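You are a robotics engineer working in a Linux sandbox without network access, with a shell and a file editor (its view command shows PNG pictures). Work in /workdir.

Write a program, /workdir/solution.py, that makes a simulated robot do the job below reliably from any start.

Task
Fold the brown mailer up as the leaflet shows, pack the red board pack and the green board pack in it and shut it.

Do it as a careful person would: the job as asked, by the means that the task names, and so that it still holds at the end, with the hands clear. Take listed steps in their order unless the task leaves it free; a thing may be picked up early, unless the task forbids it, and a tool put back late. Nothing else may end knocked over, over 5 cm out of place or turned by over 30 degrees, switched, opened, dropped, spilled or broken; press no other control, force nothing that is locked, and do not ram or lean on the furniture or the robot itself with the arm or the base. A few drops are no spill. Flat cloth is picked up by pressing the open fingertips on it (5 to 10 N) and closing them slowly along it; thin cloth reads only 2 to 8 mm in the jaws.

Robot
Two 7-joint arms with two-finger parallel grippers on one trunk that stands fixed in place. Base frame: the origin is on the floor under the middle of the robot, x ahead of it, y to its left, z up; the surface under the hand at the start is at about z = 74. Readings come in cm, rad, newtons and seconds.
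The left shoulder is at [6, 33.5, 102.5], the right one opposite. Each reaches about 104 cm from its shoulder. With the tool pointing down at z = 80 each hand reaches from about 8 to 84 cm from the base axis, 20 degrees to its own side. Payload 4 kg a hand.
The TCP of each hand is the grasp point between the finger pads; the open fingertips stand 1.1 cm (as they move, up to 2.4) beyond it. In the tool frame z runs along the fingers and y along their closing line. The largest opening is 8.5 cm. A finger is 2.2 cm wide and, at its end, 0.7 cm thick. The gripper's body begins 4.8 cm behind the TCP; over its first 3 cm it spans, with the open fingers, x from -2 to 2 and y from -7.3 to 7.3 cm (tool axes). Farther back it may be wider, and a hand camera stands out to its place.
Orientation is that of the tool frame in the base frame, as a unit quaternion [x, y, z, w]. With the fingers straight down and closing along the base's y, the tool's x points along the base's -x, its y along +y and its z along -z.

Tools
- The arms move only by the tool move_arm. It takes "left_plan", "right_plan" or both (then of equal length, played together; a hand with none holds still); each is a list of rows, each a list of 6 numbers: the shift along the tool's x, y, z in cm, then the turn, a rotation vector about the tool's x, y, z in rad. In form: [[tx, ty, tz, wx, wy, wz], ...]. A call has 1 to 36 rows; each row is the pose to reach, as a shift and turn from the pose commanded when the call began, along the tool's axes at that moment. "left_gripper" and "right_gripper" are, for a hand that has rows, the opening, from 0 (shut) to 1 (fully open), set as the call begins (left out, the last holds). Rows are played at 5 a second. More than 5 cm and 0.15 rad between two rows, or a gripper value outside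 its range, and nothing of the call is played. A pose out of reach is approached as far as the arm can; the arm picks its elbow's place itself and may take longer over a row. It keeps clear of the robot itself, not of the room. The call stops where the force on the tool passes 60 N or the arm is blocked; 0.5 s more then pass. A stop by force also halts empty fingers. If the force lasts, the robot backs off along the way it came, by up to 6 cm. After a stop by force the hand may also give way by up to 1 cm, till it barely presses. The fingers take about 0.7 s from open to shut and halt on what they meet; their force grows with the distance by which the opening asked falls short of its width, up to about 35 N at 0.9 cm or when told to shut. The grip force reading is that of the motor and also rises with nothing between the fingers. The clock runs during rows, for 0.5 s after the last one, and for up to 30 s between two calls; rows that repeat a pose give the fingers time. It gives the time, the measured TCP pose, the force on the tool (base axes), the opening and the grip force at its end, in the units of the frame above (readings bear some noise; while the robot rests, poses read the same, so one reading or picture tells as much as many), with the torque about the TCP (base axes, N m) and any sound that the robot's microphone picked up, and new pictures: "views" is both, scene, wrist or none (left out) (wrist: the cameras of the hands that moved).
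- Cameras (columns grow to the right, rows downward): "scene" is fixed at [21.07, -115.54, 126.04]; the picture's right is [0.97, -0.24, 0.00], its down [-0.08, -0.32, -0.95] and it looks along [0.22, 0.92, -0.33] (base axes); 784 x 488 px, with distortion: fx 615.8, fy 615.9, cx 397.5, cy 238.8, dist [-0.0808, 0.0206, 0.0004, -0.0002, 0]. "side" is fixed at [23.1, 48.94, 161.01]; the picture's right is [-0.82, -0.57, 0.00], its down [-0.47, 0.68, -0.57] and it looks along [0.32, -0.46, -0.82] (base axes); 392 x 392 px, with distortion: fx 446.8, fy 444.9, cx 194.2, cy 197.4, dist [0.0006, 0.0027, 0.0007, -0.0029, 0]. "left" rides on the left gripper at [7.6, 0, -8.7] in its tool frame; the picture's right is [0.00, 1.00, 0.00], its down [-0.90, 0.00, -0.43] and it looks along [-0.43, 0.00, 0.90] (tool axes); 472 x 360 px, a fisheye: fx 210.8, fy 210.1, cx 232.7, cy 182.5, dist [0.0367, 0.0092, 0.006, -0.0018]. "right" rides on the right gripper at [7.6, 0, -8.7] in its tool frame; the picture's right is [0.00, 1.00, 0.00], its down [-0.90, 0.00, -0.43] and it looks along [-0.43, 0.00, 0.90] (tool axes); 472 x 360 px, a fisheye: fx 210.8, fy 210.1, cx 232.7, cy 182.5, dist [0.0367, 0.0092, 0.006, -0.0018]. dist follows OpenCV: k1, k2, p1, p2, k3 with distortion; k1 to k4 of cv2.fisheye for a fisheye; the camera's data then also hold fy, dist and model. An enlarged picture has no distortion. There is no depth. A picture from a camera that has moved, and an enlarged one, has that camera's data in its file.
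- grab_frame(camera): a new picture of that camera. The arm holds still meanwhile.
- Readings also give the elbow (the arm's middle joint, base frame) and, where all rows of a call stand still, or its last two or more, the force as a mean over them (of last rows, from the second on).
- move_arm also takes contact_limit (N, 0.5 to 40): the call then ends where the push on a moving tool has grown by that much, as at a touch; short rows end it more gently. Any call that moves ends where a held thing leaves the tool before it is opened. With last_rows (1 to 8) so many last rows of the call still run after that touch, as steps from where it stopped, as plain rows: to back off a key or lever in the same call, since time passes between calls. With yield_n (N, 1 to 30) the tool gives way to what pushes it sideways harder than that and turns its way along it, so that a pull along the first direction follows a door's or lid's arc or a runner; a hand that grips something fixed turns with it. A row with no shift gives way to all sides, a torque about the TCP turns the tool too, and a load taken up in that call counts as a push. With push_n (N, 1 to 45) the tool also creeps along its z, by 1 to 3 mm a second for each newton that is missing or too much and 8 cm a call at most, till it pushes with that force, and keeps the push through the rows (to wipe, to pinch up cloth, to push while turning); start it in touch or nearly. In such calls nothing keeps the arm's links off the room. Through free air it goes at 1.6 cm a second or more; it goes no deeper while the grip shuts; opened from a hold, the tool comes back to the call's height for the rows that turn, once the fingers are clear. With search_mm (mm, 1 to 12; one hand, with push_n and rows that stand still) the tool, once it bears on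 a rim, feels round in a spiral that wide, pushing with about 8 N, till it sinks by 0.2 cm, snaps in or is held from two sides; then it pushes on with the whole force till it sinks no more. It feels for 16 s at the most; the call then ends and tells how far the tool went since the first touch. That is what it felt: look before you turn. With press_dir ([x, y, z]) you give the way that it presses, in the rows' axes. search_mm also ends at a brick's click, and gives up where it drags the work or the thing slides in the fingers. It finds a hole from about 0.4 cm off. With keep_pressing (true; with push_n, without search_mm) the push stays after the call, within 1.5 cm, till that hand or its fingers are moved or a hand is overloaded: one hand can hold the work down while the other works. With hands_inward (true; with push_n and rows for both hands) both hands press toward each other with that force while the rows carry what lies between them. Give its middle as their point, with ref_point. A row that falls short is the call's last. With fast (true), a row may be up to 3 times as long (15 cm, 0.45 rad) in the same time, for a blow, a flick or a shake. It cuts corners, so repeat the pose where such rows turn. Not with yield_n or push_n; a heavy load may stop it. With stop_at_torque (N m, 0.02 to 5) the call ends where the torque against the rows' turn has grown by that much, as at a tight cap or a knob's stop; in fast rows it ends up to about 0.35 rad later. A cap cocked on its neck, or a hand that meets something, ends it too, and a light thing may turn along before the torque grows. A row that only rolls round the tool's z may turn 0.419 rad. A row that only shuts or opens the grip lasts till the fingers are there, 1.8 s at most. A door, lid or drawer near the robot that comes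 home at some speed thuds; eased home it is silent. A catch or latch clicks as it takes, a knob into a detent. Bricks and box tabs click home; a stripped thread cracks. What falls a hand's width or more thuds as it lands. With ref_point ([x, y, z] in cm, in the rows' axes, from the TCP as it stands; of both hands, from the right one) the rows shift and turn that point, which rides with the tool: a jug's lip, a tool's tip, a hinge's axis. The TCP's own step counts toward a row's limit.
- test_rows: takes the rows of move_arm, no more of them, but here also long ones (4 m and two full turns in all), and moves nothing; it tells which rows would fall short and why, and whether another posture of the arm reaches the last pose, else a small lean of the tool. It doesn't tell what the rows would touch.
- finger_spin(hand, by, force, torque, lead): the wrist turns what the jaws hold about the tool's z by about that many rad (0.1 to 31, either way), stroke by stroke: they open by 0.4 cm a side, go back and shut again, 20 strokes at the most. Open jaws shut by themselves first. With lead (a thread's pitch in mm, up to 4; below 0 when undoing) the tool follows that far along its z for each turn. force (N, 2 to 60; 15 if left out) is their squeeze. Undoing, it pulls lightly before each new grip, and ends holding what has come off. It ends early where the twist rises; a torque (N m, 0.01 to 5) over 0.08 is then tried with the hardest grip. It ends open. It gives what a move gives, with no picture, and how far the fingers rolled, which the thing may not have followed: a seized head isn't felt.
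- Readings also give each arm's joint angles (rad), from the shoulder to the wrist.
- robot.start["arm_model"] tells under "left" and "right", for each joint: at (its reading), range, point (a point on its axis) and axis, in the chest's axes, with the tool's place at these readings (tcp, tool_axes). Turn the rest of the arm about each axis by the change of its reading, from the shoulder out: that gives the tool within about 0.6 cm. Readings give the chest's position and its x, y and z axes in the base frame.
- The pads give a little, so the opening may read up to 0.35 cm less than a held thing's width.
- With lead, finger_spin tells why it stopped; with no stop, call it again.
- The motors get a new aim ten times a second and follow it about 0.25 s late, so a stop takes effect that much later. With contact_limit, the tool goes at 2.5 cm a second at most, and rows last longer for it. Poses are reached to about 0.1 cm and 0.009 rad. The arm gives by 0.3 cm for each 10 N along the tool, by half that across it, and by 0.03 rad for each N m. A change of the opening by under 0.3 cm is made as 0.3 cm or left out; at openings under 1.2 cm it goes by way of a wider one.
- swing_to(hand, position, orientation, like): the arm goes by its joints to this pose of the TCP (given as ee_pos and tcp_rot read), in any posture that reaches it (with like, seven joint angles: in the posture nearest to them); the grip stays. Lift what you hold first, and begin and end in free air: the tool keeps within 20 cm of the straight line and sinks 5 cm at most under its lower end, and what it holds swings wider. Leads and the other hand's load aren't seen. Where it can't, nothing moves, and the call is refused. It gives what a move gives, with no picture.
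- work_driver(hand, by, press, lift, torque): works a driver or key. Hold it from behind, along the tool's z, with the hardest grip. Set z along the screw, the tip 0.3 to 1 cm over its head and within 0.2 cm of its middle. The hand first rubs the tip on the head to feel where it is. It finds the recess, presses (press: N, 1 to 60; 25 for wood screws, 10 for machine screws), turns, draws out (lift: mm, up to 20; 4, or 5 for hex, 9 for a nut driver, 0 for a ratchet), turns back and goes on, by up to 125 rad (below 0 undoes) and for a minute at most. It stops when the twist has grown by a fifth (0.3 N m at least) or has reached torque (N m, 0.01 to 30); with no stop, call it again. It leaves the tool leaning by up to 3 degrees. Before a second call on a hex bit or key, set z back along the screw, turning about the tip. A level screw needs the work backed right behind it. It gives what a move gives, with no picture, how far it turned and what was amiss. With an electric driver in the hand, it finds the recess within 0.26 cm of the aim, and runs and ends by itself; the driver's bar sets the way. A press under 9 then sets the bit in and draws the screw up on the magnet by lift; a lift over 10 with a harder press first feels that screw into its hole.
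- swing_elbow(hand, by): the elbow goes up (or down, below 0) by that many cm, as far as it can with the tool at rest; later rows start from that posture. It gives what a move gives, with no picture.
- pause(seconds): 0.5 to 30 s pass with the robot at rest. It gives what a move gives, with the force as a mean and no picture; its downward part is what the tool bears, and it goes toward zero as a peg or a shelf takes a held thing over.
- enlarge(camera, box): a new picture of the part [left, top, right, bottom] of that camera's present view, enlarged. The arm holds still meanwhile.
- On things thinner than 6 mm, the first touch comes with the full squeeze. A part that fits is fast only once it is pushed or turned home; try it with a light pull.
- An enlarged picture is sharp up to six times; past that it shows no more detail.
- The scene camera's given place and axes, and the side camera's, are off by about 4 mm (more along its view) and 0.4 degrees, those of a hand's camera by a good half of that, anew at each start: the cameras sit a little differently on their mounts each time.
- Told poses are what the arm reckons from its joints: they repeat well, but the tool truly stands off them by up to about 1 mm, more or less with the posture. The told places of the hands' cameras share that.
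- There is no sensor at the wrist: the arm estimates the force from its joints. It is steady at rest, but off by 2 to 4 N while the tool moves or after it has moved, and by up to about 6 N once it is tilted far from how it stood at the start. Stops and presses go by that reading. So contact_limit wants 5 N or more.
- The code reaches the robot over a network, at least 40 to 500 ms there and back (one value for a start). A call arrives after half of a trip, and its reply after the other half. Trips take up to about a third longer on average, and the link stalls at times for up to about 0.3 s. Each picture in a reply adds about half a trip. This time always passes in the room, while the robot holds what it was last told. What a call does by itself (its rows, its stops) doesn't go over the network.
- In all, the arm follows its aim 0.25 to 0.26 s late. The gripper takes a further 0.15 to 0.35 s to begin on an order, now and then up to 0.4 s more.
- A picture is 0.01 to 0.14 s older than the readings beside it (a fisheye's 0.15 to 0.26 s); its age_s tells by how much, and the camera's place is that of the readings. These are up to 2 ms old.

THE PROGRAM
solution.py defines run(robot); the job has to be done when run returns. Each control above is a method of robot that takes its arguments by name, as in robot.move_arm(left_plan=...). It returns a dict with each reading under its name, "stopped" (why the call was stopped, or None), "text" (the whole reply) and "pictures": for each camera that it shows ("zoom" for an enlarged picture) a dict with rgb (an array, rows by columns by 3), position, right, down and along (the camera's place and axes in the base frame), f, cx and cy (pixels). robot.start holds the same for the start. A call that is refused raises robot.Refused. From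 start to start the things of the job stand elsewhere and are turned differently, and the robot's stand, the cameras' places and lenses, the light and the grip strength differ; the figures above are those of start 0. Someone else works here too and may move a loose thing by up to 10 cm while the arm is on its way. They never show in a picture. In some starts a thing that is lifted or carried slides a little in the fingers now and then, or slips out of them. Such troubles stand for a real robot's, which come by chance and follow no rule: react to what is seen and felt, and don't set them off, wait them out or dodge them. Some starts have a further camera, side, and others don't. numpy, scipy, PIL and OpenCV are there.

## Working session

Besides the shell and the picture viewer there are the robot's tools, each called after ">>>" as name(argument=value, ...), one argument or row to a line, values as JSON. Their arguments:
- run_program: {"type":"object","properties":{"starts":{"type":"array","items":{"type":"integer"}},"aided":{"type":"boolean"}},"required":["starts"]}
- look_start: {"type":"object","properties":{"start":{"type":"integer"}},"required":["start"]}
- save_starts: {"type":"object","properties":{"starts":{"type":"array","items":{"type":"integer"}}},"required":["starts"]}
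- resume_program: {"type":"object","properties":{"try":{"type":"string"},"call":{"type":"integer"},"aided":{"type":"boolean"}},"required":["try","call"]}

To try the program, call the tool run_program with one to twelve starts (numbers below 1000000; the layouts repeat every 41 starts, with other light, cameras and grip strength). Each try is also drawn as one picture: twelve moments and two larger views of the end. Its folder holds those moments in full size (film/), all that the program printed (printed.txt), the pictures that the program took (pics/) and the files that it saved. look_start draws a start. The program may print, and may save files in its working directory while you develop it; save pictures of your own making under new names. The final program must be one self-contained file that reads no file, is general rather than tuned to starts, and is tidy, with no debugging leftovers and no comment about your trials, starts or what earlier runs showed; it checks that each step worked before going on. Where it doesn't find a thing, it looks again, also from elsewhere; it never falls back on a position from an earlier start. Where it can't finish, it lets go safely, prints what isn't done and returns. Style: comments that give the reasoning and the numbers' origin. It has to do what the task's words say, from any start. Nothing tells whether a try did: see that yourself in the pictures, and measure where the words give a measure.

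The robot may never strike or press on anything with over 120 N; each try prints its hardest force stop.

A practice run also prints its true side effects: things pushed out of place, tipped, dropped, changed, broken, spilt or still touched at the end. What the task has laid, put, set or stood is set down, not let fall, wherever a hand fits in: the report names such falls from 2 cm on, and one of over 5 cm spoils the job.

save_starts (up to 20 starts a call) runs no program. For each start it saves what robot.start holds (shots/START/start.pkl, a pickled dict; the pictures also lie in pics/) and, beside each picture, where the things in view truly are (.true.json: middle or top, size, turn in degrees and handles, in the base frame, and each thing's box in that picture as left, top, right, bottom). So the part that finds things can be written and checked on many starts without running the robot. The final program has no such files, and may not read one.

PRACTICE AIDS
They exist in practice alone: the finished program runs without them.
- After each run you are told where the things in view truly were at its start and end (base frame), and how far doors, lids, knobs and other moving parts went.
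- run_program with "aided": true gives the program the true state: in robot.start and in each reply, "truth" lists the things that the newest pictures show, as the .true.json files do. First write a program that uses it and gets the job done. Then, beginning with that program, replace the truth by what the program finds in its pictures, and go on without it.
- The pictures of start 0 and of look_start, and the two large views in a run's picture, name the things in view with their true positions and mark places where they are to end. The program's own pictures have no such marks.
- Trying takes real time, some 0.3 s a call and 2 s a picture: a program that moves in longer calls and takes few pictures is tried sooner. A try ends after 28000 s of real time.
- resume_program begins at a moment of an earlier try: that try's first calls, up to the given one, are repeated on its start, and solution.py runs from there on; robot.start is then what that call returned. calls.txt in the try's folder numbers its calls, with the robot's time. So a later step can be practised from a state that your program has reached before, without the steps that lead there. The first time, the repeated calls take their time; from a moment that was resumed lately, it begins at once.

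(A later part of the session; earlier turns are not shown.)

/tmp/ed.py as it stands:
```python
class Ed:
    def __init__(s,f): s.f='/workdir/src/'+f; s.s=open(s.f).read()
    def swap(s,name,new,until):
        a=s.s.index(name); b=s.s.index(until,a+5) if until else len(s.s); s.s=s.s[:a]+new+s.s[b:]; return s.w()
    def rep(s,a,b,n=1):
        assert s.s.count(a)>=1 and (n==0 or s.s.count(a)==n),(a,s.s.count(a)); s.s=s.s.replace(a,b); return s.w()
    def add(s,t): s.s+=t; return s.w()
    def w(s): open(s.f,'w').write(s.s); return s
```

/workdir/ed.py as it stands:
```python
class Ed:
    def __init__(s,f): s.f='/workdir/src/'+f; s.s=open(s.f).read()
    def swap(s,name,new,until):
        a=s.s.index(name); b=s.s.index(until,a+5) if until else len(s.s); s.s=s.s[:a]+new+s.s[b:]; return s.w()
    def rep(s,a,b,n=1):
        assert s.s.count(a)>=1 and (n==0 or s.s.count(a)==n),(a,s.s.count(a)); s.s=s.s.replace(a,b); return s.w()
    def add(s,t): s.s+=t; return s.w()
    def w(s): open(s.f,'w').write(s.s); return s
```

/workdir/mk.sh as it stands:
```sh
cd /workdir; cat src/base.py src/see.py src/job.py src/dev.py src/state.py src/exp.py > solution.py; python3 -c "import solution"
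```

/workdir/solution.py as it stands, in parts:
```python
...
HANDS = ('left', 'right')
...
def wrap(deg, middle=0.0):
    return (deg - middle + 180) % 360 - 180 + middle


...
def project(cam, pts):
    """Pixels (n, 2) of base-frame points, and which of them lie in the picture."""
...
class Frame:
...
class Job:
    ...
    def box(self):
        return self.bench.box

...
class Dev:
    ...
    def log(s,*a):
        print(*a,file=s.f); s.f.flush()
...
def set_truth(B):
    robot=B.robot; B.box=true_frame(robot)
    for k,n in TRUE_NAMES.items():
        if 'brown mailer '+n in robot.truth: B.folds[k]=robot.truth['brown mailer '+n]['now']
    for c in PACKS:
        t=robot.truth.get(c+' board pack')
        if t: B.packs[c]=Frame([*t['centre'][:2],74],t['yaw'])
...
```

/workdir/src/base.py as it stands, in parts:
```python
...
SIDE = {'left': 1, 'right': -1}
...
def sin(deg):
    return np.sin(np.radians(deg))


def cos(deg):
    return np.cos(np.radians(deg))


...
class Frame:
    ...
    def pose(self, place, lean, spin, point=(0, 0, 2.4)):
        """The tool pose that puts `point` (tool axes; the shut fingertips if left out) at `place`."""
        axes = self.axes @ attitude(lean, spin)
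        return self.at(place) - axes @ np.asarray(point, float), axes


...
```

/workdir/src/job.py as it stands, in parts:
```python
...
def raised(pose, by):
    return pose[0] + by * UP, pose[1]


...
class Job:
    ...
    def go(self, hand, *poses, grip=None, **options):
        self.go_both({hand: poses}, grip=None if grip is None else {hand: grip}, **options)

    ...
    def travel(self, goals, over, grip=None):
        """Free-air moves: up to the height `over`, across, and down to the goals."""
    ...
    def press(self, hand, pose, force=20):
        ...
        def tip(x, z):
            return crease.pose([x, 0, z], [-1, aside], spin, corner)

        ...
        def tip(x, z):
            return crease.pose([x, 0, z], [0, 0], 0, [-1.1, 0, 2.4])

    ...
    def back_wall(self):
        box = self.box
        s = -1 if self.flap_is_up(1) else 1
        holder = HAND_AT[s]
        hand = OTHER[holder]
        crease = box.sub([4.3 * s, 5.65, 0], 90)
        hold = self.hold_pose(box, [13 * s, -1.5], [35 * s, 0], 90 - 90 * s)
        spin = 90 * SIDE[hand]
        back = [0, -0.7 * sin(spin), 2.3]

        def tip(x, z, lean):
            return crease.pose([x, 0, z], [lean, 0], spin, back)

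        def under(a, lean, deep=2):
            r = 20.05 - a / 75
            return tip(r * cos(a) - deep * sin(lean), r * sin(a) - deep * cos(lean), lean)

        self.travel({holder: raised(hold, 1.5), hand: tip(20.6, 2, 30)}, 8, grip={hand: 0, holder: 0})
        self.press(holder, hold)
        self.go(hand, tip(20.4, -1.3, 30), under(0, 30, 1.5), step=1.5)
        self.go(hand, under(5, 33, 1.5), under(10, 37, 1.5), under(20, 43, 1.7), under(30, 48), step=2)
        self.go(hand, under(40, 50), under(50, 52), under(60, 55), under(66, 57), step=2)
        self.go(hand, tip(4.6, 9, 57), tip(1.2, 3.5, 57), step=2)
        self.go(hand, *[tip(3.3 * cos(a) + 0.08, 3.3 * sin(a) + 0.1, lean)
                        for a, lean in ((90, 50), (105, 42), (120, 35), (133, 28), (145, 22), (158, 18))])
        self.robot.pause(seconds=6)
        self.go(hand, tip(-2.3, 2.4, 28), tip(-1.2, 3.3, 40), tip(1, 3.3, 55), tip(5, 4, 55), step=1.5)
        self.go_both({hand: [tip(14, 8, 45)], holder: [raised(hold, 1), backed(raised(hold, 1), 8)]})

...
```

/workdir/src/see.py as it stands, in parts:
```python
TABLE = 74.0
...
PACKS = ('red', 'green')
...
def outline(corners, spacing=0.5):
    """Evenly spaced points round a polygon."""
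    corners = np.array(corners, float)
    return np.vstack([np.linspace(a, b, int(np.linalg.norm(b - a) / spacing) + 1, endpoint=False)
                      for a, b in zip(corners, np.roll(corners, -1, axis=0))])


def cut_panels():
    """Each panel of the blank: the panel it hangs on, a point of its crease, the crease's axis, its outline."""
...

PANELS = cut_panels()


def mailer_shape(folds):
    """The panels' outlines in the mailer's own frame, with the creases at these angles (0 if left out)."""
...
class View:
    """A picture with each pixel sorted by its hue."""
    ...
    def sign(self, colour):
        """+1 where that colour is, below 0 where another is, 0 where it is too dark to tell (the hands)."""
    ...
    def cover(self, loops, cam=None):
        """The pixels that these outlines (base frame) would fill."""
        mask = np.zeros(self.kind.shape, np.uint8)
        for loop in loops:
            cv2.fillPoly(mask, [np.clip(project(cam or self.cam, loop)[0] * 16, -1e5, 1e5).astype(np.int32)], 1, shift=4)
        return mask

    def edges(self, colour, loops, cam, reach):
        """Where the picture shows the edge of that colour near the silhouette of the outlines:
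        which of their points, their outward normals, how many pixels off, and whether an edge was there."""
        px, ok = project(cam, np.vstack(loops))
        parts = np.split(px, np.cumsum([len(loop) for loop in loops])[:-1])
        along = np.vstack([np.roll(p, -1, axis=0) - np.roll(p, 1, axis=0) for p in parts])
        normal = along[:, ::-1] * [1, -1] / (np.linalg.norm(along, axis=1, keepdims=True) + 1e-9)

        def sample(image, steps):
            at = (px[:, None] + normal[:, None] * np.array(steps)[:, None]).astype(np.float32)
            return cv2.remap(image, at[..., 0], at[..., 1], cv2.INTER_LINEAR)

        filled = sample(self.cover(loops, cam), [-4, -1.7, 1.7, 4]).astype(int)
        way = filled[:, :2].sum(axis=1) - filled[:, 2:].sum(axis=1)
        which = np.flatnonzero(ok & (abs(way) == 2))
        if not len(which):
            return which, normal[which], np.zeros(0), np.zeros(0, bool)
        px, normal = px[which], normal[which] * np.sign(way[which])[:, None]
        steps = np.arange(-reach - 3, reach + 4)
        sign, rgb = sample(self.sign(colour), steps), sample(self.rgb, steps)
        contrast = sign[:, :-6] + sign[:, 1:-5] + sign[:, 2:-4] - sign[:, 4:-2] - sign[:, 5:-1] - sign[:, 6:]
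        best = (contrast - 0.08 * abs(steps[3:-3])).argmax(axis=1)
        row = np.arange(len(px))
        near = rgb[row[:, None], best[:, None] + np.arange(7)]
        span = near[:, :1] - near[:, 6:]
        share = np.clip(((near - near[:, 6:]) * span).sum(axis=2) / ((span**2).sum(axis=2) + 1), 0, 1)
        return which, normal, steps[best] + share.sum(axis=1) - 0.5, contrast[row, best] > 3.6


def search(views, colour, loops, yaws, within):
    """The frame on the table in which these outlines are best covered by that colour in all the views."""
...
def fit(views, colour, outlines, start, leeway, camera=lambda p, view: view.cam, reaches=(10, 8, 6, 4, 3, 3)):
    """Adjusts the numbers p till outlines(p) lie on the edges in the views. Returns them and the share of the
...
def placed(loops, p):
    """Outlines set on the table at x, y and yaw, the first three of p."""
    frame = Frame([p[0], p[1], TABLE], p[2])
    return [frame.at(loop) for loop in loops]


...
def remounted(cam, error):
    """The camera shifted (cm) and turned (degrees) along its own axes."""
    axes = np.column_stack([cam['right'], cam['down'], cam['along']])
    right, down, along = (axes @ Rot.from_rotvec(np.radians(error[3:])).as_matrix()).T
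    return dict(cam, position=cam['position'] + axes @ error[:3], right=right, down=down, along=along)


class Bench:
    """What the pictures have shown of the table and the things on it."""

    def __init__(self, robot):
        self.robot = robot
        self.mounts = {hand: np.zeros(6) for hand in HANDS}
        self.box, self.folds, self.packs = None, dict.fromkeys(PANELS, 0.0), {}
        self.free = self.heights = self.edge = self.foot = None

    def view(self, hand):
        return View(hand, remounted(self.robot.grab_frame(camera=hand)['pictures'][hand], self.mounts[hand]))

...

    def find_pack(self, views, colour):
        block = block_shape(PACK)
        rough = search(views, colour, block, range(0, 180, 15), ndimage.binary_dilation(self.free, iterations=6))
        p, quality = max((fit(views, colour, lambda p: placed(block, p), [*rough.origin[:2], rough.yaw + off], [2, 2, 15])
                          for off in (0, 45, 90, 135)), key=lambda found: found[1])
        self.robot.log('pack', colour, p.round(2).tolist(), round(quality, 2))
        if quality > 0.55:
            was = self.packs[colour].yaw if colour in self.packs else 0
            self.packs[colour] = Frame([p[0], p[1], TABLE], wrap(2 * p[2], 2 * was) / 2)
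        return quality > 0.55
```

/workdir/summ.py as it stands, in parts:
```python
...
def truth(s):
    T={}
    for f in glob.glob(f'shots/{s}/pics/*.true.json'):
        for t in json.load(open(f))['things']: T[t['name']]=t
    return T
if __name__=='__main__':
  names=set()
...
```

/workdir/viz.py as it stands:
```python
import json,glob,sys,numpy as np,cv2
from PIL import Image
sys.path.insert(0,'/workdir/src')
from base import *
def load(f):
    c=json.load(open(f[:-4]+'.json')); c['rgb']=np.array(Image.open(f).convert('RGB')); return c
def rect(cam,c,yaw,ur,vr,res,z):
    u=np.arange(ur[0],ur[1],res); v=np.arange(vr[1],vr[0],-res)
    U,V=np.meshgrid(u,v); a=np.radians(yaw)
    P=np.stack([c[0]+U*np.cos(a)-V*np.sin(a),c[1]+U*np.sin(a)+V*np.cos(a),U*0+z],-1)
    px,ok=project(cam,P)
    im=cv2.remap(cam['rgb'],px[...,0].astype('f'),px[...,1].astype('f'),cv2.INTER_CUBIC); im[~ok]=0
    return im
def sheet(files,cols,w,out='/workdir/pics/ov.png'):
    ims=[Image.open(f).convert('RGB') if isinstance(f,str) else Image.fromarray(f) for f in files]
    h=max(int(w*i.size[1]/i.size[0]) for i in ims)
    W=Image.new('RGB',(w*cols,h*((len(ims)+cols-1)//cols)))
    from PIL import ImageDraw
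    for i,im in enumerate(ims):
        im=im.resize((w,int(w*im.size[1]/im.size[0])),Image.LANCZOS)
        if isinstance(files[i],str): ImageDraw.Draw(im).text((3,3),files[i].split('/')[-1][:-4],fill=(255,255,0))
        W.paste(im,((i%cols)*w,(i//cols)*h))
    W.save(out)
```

```bash
cd /workdir && python3 - <<'E'
from ed import Ed
e=Ed('job.py')
e.swap("        def tip(x, z, lean):\n            return crease.pose([x, 0, z], [lean, 0], spin, back)",'''        def tip(x, z, lean, across=0):
            return crease.pose([x, across * s, z], [lean, 0], spin, back)

        def under(a, lean, deep=2):
            r = 20.0 - a / 75
            return tip(r * cos(a) - deep * sin(lean), r * sin(a) - deep * cos(lean), lean, 7.5)

        self.travel({holder: raised(hold, 1.5), hand: tip(20.6, 2, 28, 7.5)}, 8, grip={hand: 0, holder: 0})
        self.press(holder, hold)
        self.go(hand, tip(20.4, -1.3, 28, 7.5), under(0, 28, 1.5), step=1.5)
        self.go(hand, under(5, 29, 1.5), under(10, 30, 1.5), under(20, 31, 1.7), under(30, 34), step=2)
        self.go(hand, under(40, 39), under(50, 45), under(60, 52), under(66, 57), step=2)
''',"        self.go(hand, tip(4.6, 9, 57)")
from viz import *
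f=sorted(glob.glob('runs/040_start12/pics/*left.png')); print([x[-12:-9] for x in f])
f=[x for x in f if x[-12:-9] in '084 101 119 138 157 197 231 255 286 301 316 332'.split()]
sheet([np.array(Image.open(x))[20:320,70:410] for x in f],4,400)
E
sh mk.sh
```

```text
['000', '005', '010', '014', '019', '031', '048', '080', '104', '124', '146', '167', '189', '233', '270', '296', '329', '333', '345', '361', '378']Traceback (most recent call last):
  File "<stdin>", line 19, in <module>
  File "/workdir/viz.py", line 16, in sheet
    h=max(int(w*i.size[1]/i.size[0]) for i in ims)
ValueError: max() iterable argument is empty
```

View /workdir/pics/ov.png

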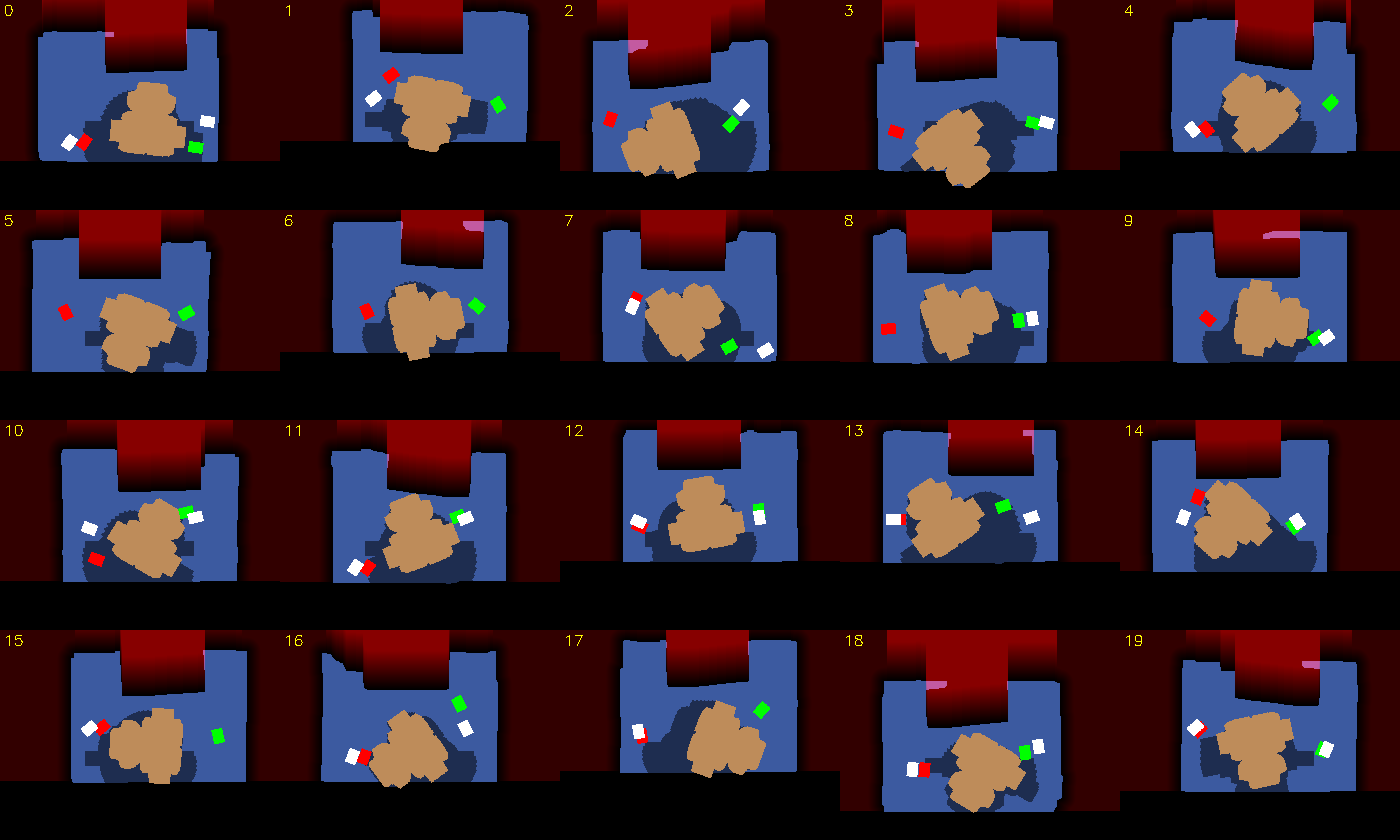

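```bash
cd /workdir && python3 - <<'E'
from viz import *
f=sorted(glob.glob('runs/040_start12/pics/*left.png'))
f=[x for x in f if x[-12:-9] in '080 104 124 146 167 189 233 270 329 345 361 378'.split()]
sheet([np.array(Image.open(x))[20:320,70:410] for x in f],4,400)
E
```

```text
(no output)
```

View /workdir/pics/ov.png

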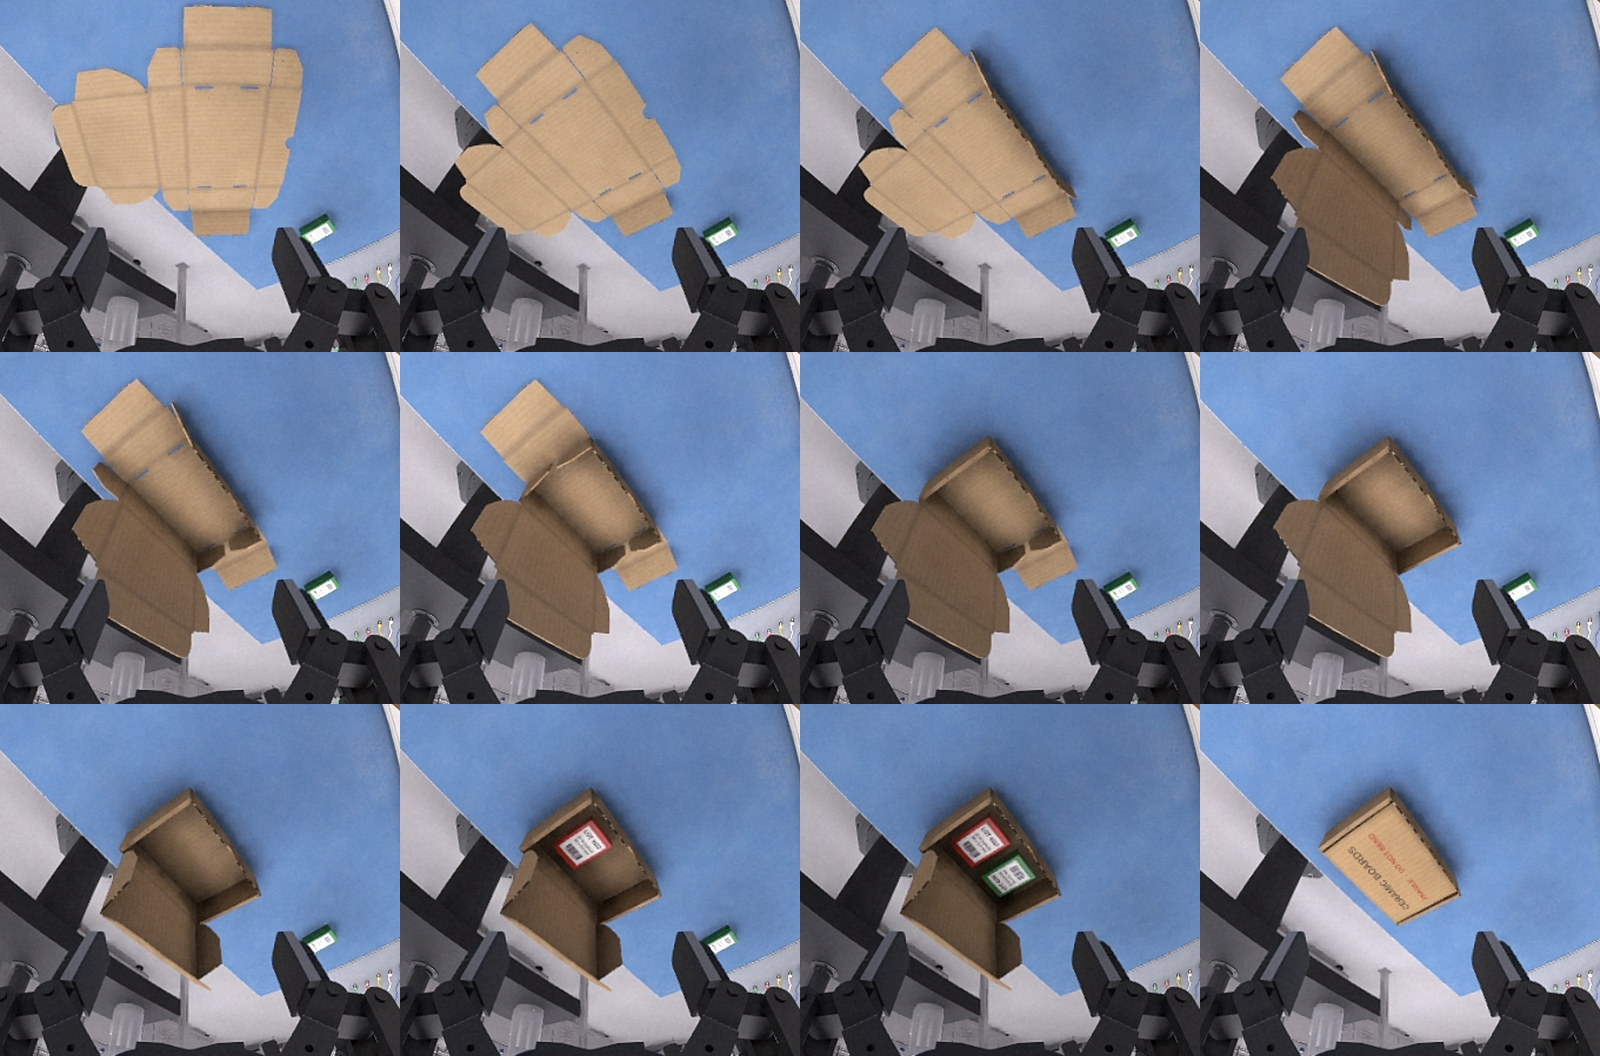

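```bash
cd /workdir && python3 - <<'E'
from ed import Ed
e=Ed('see.py')
e.rep("""        which = np.flatnonzero(ok & (abs(way) == 2))
""","""        lit = sample(abs(self.sign(colour)), [-3, 3]).min(axis=1) > 0.25
        which = np.flatnonzero(ok & lit & (abs(way) == 2))
""")
e.rep("    def find_pack(self, views, colour):",'''    def find_box(self, views, hoped):
        best = 0, None, None
        for moved, folds in itertools.product((False, True), ({**self.folds, **hoped}, self.folds)):
            frame = search(views, 'card', mailer_shape(folds), range(0, 360, 5), self.free) if moved else self.box
            best = max(best, match_mailer(views, frame, folds), key=lambda found: found[0])
            if best[0] > 0.8:
                break
        self.quality = best[0]
        if best[0] > 0.6:
            self.box = best[1]
            self.folds.update(best[2])
        return best[0] > 0.6

    def find_pack(self, views, colour):''')
e.rep("class Bench:",'''def match_mailer(views, frame, folds):
    """From this guess on, the mailer's frame and crease angles that suit the views, led by how well they do."""
    shape = mailer_shape(folds)
    p = fit(views, 'card', lambda p: placed(shape, p), [*frame.origin[:2], frame.yaw], [2, 2, 6], reaches=(16, 12, 8, 5))[0]
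    folds = dict(folds)

    def overlap(name, angle):
        loops = placed(mailer_shape({**folds, name: angle}), p)
        return sum((view.cover(loops) * view.sign('card')).sum() for view in views) - 3 * abs(angle - folds[name])

    creases = [name for name in PANELS if name != 'base' and name not in EARS]
    for name in creases:
        folds[name] = max([folds[name], *range(0, 101, 10)], key=lambda angle: overlap(name, angle))
    p, quality = fit(views, 'card', lambda p: placed(mailer_shape({**folds, **dict(zip(creases, p[3:]))}), p),
                     [*p, *(folds[name] for name in creases)],
                     [1, 1, 3] + [1 if min(abs(folds[name]), abs(folds[name] - 90)) < 4 else 6 for name in creases],
                     reaches=(8, 6, 4, 3, 3))
    folds.update(zip(creases, p[3:]))

    def sharpness(ear, angle):
        loop = placed(mailer_shape({**folds, ear: angle}), p)[list(PANELS).index(ear)]
        return sum(view.step_across(loop) for view in views)

    for ear in EARS:
        if folds[PANELS[ear][0]] > 60:
            folds[ear] = 90 if folds['outer', ear[1]] > 60 else max(range(-20, 121, 4), key=lambda a: sharpness(ear, a))
    return quality, Frame([p[0], p[1], TABLE], p[2]), folds


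class Bench:''')
e.rep("PANELS = cut_panels()\n","PANELS = cut_panels()\nEARS = list(itertools.product(('back ear', 'front ear'), (1, -1)))\n")
e.rep("    def edges(self, colour",'''    def step_across(self, loop):
        """The mean step in brightness across this outline."""
        px = project(self.cam, loop)[0]
        along = np.roll(px, -1, axis=0) - np.roll(px, 1, axis=0)
        normal = along[:, ::-1] * [1, -1] / (np.linalg.norm(along, axis=1, keepdims=True) + 1e-9)
        at = (px[:, None] + normal[:, None] * np.array([-2, 0, 2])[:, None]).astype(np.float32)
        light = np.log(cv2.remap(self.rgb[..., 0], at[..., 0], at[..., 1], cv2.INTER_LINEAR) + 1)
        return np.minimum(np.ptp(light, axis=1), 0.4).mean()

    def edges(self, colour''')
E
cat > /tmp/t3.py <<'E'
import sys,time,pickle,glob,json; sys.path.insert(0,'/workdir')
from solution import *
from viz import load,sheet
def looks(d):
    L={}; T={}
    for l in open(d+'/truth.jsonl'):
        r=json.loads(l); T.update({t['name']:t for t in r['truth']}); L[r['n']]=(r,dict(T))
    pics={h:[(f,json.load(open(f[:-4]+'.json'))) for f in sorted(glob.glob(d+f'/pics/*{h}.png'))] for h in HANDS}
    pairs=[(f,g) for f,c in pics['left'] for g,_ in pics['right'] if int(g.split('/')[-1][:3])-int(f.split('/')[-1][:3]) in(1,2) and -0.8<c['along'][2]<-0.72]
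    for sf,pr in zip(sorted(glob.glob(d+'/state*.pkl')),pairs):
        n=int(sf[-7:-4]); st=pickle.load(open(sf,'rb'))
        class R: last=L[n][0]; truth=L[n][1]; log=staticmethod(lambda *a:R.out.append(a)); out=[]
        B=Bench(R); B.__dict__.update(st); B.box=Frame(*st['box']); B.packs={c:Frame(*p) for c,p in st['packs'].items()}
        Tr=Bench(R); set_truth(Tr)
        yield n,B,Tr,[View(h,remounted(load(f),B.mounts[h])) for h,f in zip(HANDS,pr)]
def nm(k): return k if isinstance(k,str) else k[0].replace(' ','')+('+' if k[1]>0 else '-')
if __name__=='__main__':
  ims=[]
  for d in sys.argv[2:]:
    for n,B,Tr,V in looks(d):
        t0=time.time(); mode=sys.argv[1]
        hoped={k:(90 if v>75 else 45) for k,v in Tr.folds.items() if abs(v-B.folds[k])>20} if mode!='none' else {}
        if mode=='moved': B.box=Frame(B.box.origin+[4,-6,0],B.box.yaw+10)
        ok=B.find_box(V,hoped)
        P=[]
        for c in PACKS:
            f=B.find_pack(V,c); P.append((round(B.robot.out[-1][-1],2),round(np.linalg.norm(B.packs[c].origin-Tr.packs[c].origin),1) if f else None))
        print(n,f'q{B.quality:.2f}',(B.box.origin-Tr.box.origin)[:2].round(2),round(wrap(B.box.yaw-Tr.box.yaw),1),' '.join(f'{nm(k)}{B.folds[k]:.0f}/{v:.0f}' for k,v in Tr.folds.items() if abs(v-B.folds[k])>4),' '.join(f'{a}:{b}' for a,b in P),f'{time.time()-t0:.1f}s')
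        for v in V[:1]:
            im=cv2.resize(v.cam['rgb'],None,fx=2,fy=2,interpolation=cv2.INTER_CUBIC)
            for l in mailer_shape(B.folds): cv2.polylines(im,[((project(v.cam,B.box.at(l))[0]*2+0.5)*16).astype(np.int32)],True,(255,255,0),1,shift=4)
            ims.append(im[40:640,140:820])
  sheet(ims[-12:],4,400)
E
sh mk.sh; python3 /tmp/t3.py hoped runs/040_start12;  python3 /tmp/t3.py none runs/040_start12
```

```text
26 q0.97 [-0.04  0.02] -0.3  0.75:1.0 0.96:0.2 0.5s
40 q0.98 [-0.05  0.01] -0.2  0.76:0.2 0.97:0.3 0.5s
66 q0.99 [-0.05 -0.05] -0.3 inner-38/31 0.79:1.0 0.96:0.2 0.5s
85 q0.98 [ 0.03 -0.06] -0.2 front4/0 0.85:1.0 0.96:0.2 0.5s
102 q0.92 [ 0.03 -0.03] -0.2 frontear+-16/-12 frontear--16/-12 0.72:0.2 0.97:0.2 0.6s
120 q0.96 [-0.04 -0.03] -0.2 backear+0/-7 backear-0/-7 0.71:0.2 0.97:0.2 0.6s
139 q0.96 [ 0.01 -0.04] 0.0 backear+0/-7 frontear--4/88 0.76:1.1 0.96:0.2 0.6s
158 q0.97 [ 0.01 -0.06] -0.1 frontear+0/89 frontear--4/88 0.78:1.0 0.95:0.2 0.6s
198 q0.97 [-0.03 -0.01] -0.2 frontear--4/88 0.73:0.2 0.96:0.2 0.6s
232 q0.97 [ 0.02 -0.03] 0.2  0.7:1.0 0.83:0.2 0.5s
256 q0.94 [ 0.08 -0.01] 0.1 wing+90/86 0.86:1.0 0.82:0.1 0.5s
287 q0.99 [ 0.1  -0.07] -0.1 tuck44/50 0.78:1.0 0.8:0.2 0.5s
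302 q0.98 [ 0.09 -0.03] -0.1 wing+90/85 0.84:0.3 0.81:0.2 0.5s
317 q0.99 [ 0.1  -0.02] -0.1  0.76:0.4 0.73:0.5 0.5s
333 q0.98 [ 0.1  -0.01] -0.1  0.0:None 0.0:None 0.5s
26 q0.97 [-0.04  0.02] -0.3  0.75:1.0 0.96:0.2 0.5s
40 q0.98 [-0.05  0.01] -0.2  0.76:0.2 0.97:0.3 0.5s
66 q0.94 [-0.03 -0.05] -0.2 outer-13/1 inner-0/31 0.79:1.0 0.96:0.2 0.5s
85 q0.98 [ 0.03 -0.06] -0.2 front4/0 0.85:1.0 0.96:0.2 0.5s
102 q0.91 [-0.   -0.03] -0.2 front81/87 frontear+0/-12 frontear-0/-12 0.72:0.2 0.97:0.2 0.6s
120 q0.93 [-0.02 -0.04] -0.2 backear+0/-7 backear-0/-7 0.71:0.2 0.97:0.2 0.6s
139 q0.89 [ 0.01 -0.07] -0.0 backear+0/-7 frontear--4/88 0.76:1.1 0.96:0.2 0.6s
158 q0.89 [ 0.01 -0.04] -0.1 frontear+0/89 frontear--4/88 0.78:1.0 0.95:0.2 0.6s
198 q0.97 [-0.05  0.03] -0.1 top+42/90 inner+0/89 frontear--4/88 0.73:0.2 0.96:0.2 0.6s
232 q0.98 [ 0.01 -0.04] 0.2 outer-97/89 top-0/89 inner-35/90 0.7:1.0 0.83:0.2 0.6s
256 q0.96 [ 0.08 -0.01] 0.2 wing+73/86 0.86:1.0 0.82:0.1 0.6s
287 q0.71 [ 0.11 -0.04] -0.0 back102/90 tuck0/50 wing+100/85 wing-11/87 0.78:1.0 0.8:0.2 7.0s
302 q0.98 [ 0.09 -0.03] -0.1 wing+90/85 0.84:0.3 0.81:0.2 0.6s
317 q0.99 [ 0.1  -0.02] -0.1  0.76:0.4 0.73:0.5 0.6s
333 q0.98 [ 0.09 -0.  ] -0.1 lid100/91 tuck78/88 wing+79/87 0.0:None 0.0:None 0.5s
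```

```bash
cd /workdir && python3 - <<'E'
from ed import Ed
e=Ed('see.py')
e.swap("def match_mailer(",'''def match_mailer(views, frame, folds):
    """From this guess on, the mailer's frame and crease angles that suit the views, led by how well they do."""
    shape = mailer_shape(folds)
    p = fit(views, 'card', lambda p: placed(shape, p), [*frame.origin[:2], frame.yaw], [2, 2, 6], reaches=(16, 12, 8, 5))[0]
    folds = dict(folds)
    creases = [name for name in PANELS if name != 'base' and name not in EARS]

    def overlap(change):
        name, angle = change
        loops = placed(mailer_shape({**folds, name: angle}), p)
        return sum((view.cover(loops) * view.sign('card')).sum() for view in views) - 1.5 * abs(angle - folds[name])

    for _ in range(5):
        name, angle = max(itertools.product(creases, range(0, 101, 15)), key=overlap)
        if overlap((name, angle)) < overlap((name, folds[name])) + 20:
            break
        folds[name] = angle
    p, quality = fit(views, 'card', lambda p: placed(mailer_shape({**folds, **dict(zip(creases, p[3:]))}), p),
                     [*p, *(folds[name] for name in creases)],
                     [1, 1, 3] + [1 if abs(folds[name]) < 5 else 4 for name in creases], reaches=(8, 6, 4, 3, 3))
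    folds.update(zip(creases, p[3:]))
    for ear in EARS:
        if folds[PANELS[ear][0]] > 60 and folds['outer', ear[1]] < 60:
            folds[ear] = ear_angle(next(view for view in views if SIDE[view.name] != ear[1]), p, folds, ear)
    return quality, Frame([p[0], p[1], TABLE], p[2]), folds


def ear_angle(view, p, folds, ear):
    """An ear stands in front of other card, so it shows only by its shade: it is darker than what lies flat."""
    def cover(names, angle):
        loops = dict(zip(PANELS, placed(mailer_shape({**folds, ear: angle}), p)))
        return (view.cover([loops[name] for name in names]) > 0) & (view.sign('card') > 0)

    light = view.rgb[..., 0] / np.percentile(view.rgb[cover(PANELS, 0), 0], 90)
    shade = np.clip(0.68 - light, -0.15, 0.15) * ~cover(('front', 'back', 'lid', ('wing', ear[1])), 0)
    SH.append((ear, [round(shade[cover([ear], angle)].sum()) for angle in range(0, 106, 15)], np.median(light[cover([ear], 88)])))
    return max(range(-12, 101, 4), key=lambda angle: shade[cover([ear], angle)].sum())


SH = []
''',"class Bench:")
e.swap("    def step_across(","","    def edges(")
e.swap("        best = 0, None, None\n",'''        guesses = [{**self.folds, **hoped}, self.folds][:1 + bool(hoped)]
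        found = [match_mailer(views, self.box, folds) for folds in guesses]
        if max(match[0] for match in found) < 0.75:
            found += [match_mailer(views, search(views, 'card', mailer_shape(folds), range(0, 360, 5), self.free), folds)
                      for folds in guesses]
        quality, box, folds = max(found, key=lambda match: match[0] + 0.03 * (match is found[0]))
        self.quality = quality
        if quality > 0.65:
            self.box = box
            self.folds.update(folds)
        return quality > 0.65

''',"    def find_pack")
s=open('/tmp/t3.py').read()
s=s.replace("    for n,B,Tr,V in looks(d):\n","    A=list(looks(d))\n    for i,(n,B,Tr,V) in enumerate(A):\n")
s=s.replace("        if mode=='moved'","        if mode=='next': B.folds.update(Tr.folds); hoped={k:(90 if v>75 else 45) for k,v in A[min(i+1,len(A)-1)][2].folds.items() if abs(v-B.folds[k])>20}\n        if mode=='over': hoped={k:v+25 for k,v in hoped.items()}\n        if mode=='moved'")
s=s.replace("for c in PACKS:\n            f=","for c in PACKS if mode=='packs' else ():\n            f=")
s=s.replace("        for v in V[:1]:","        if mode=='ears':\n            for x in SH[:4]: print('      ',nm(x[0]),round(Tr.folds[x[0]]),x[1],round(float(x[2]),2))\n        SH.clear()\n        for v in V[:1]:")
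open('/tmp/t3.py','w').write(s)
E
sh mk.sh; for m in ears next over; do python3 /tmp/t3.py $m runs/040_start12 | tail -n +3; done
```

```text
66 q0.99 [-0.06 -0.06] -0.3 inner-40/31  0.6s
85 q0.99 [ 0.04 -0.06] -0.2 front7/0  0.3s
102 q0.92 [ 0.03 -0.02] -0.2   0.7s
       frontear+ -12 [3, -6, -16, -27, -38, -45, -49, -47] 0.92
       frontear- -12 [3, -2, -13, -26, -37, -46, -50, -49] 0.91
       frontear+ -12 [3, -6, -16, -27, -38, -45, -49, -47] 0.92
       frontear- -12 [3, -2, -13, -26, -37, -46, -50, -49] 0.91
120 q0.96 [-0.05 -0.03] -0.2 backear+4/-7 backear-8/-7  0.7s
       backear+ -7 [13, 9, -2, -12, -19, -20, -17, -8] 0.78
       backear- -7 [15, 15, 7, -3, -10, -14, -10, -1] 0.73
       frontear+ -12 [0, -8, -19, -29, -38, -45, -48, -45] 0.96
       frontear- -12 [1, -6, -19, -29, -40, -47, -50, -47] 0.96
139 q0.96 [ 0.01 -0.04] 0.0 backear+0/-7 frontear-100/88  1.0s
       backear+ -7 [13, 8, -3, -13, -19, -21, -17, -8] 0.79
       backear- 86 [10, 12, 8, 8, 16, 30, 44, 33] 0.37
       frontear+ -12 [2, -4, -15, -25, -33, -40, -43, -40] 0.96
       frontear- 88 [-1, -6, -9, -5, 3, 19, 39, 45] 0.51
158 q0.97 [ 0.01 -0.06] -0.1 front83/87 backear+92/86 frontear+100/89 frontear-100/88  0.9s
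       backear+ 86 [11, 13, 9, 10, 18, 30, 44, 36] 0.48
       backear- 86 [11, 13, 9, 9, 16, 30, 47, 34] 0.35
       frontear+ 89 [0, -5, -7, -4, 3, 16, 34, 40] 0.56
       frontear- 88 [-1, -7, -9, -6, 2, 16, 38, 45] 0.51
198 q0.96 [-0.04  0.01] -0.1 frontear-96/88  1.4s
       backear- 86 [11, 13, 9, 9, 15, 29, 45, 32] 0.39
       frontear- 88 [-5, -5, -9, -6, 2, 16, 34, 34] 0.55
       backear- 86 [11, 13, 9, 9, 15, 29, 45, 32] 0.39
       frontear- 88 [-5, -5, -9, -6, 2, 16, 34, 34] 0.55
232 q0.97 [-0.01 -0.03] 0.2   0.7s
256 q0.96 [ 0.06 -0.02] 0.1   1.2s
287 q0.99 [ 0.09 -0.08] -0.1 tuck44/50  1.0s
302 q0.99 [ 0.08 -0.03] -0.1   0.2s
317 q0.99 [ 0.08 -0.02] -0.1   0.2s
333 q0.97 [ 0.07 -0.02] -0.0   0.7s
66 q1.00 [-0.04 -0.04] -0.2   0.2s
85 q0.99 [ 0.04 -0.06] -0.2 front7/0  0.7s
102 q0.97 [ 0.01 -0.03] -0.2   0.6s
120 q0.96 [ 0.01 -0.04] -0.3 backear+0/-7 backear-8/-7  1.2s
139 q0.95 [ 0.01 -0.04] 0.0 backear+4/-7 frontear-100/88  1.0s
158 q0.97 [ 0.01 -0.05] -0.1 backear+92/86 frontear+100/89 frontear-96/88  1.4s
198 q0.97 [-0.03  0.  ] -0.2 frontear-96/88  1.4s
232 q0.98 [-0.   -0.02] 0.2   1.2s
256 q0.97 [ 0.06 -0.02] 0.1   1.0s
287 q0.99 [ 0.09 -0.08] -0.1 tuck46/50  0.2s
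302 q0.99 [ 0.08 -0.03] -0.1   0.2s
317 q0.96 [ 0.08 -0.02] -0.1 tuck92/50  0.6s
333 q0.97 [ 0.07 -0.01] -0.1   0.2s
66 q0.99 [-0.06 -0.06] -0.3 inner-40/31  0.7s
85 q0.99 [ 0.04 -0.06] -0.2 front7/0  0.4s
102 q0.91 [ 0.02 -0.03] -0.2 front115/87 frontear+36/-12 frontear-36/-12  0.7s
120 q0.96 [-0.05 -0.03] -0.2 backear+4/-7 backear-8/-7  0.9s
139 q0.95 [ 0.01 -0.04] 0.0 backear+0/-7 frontear-100/88  1.0s
158 q0.96 [ 0.01 -0.06] -0.1 front83/87 backear+92/86 frontear+100/89 frontear-100/88  0.9s
198 q0.96 [-0.04  0.  ] -0.1 top+58/90 inner+115/89 frontear-96/88  1.8s
232 q0.97 [-0.01 -0.03] 0.2 top-73/89 inner-113/90  1.1s
256 q0.96 [ 0.06 -0.02] 0.1   1.4s
287 q0.96 [ 0.09 -0.08] -0.0 tuck59/50  1.4s
302 q0.99 [ 0.08 -0.03] -0.1   0.2s
317 q0.99 [ 0.08 -0.02] -0.1   0.2s
333 q0.97 [ 0.08 -0.01] -0.0 lid115/91 tuck115/88  0.8s
```

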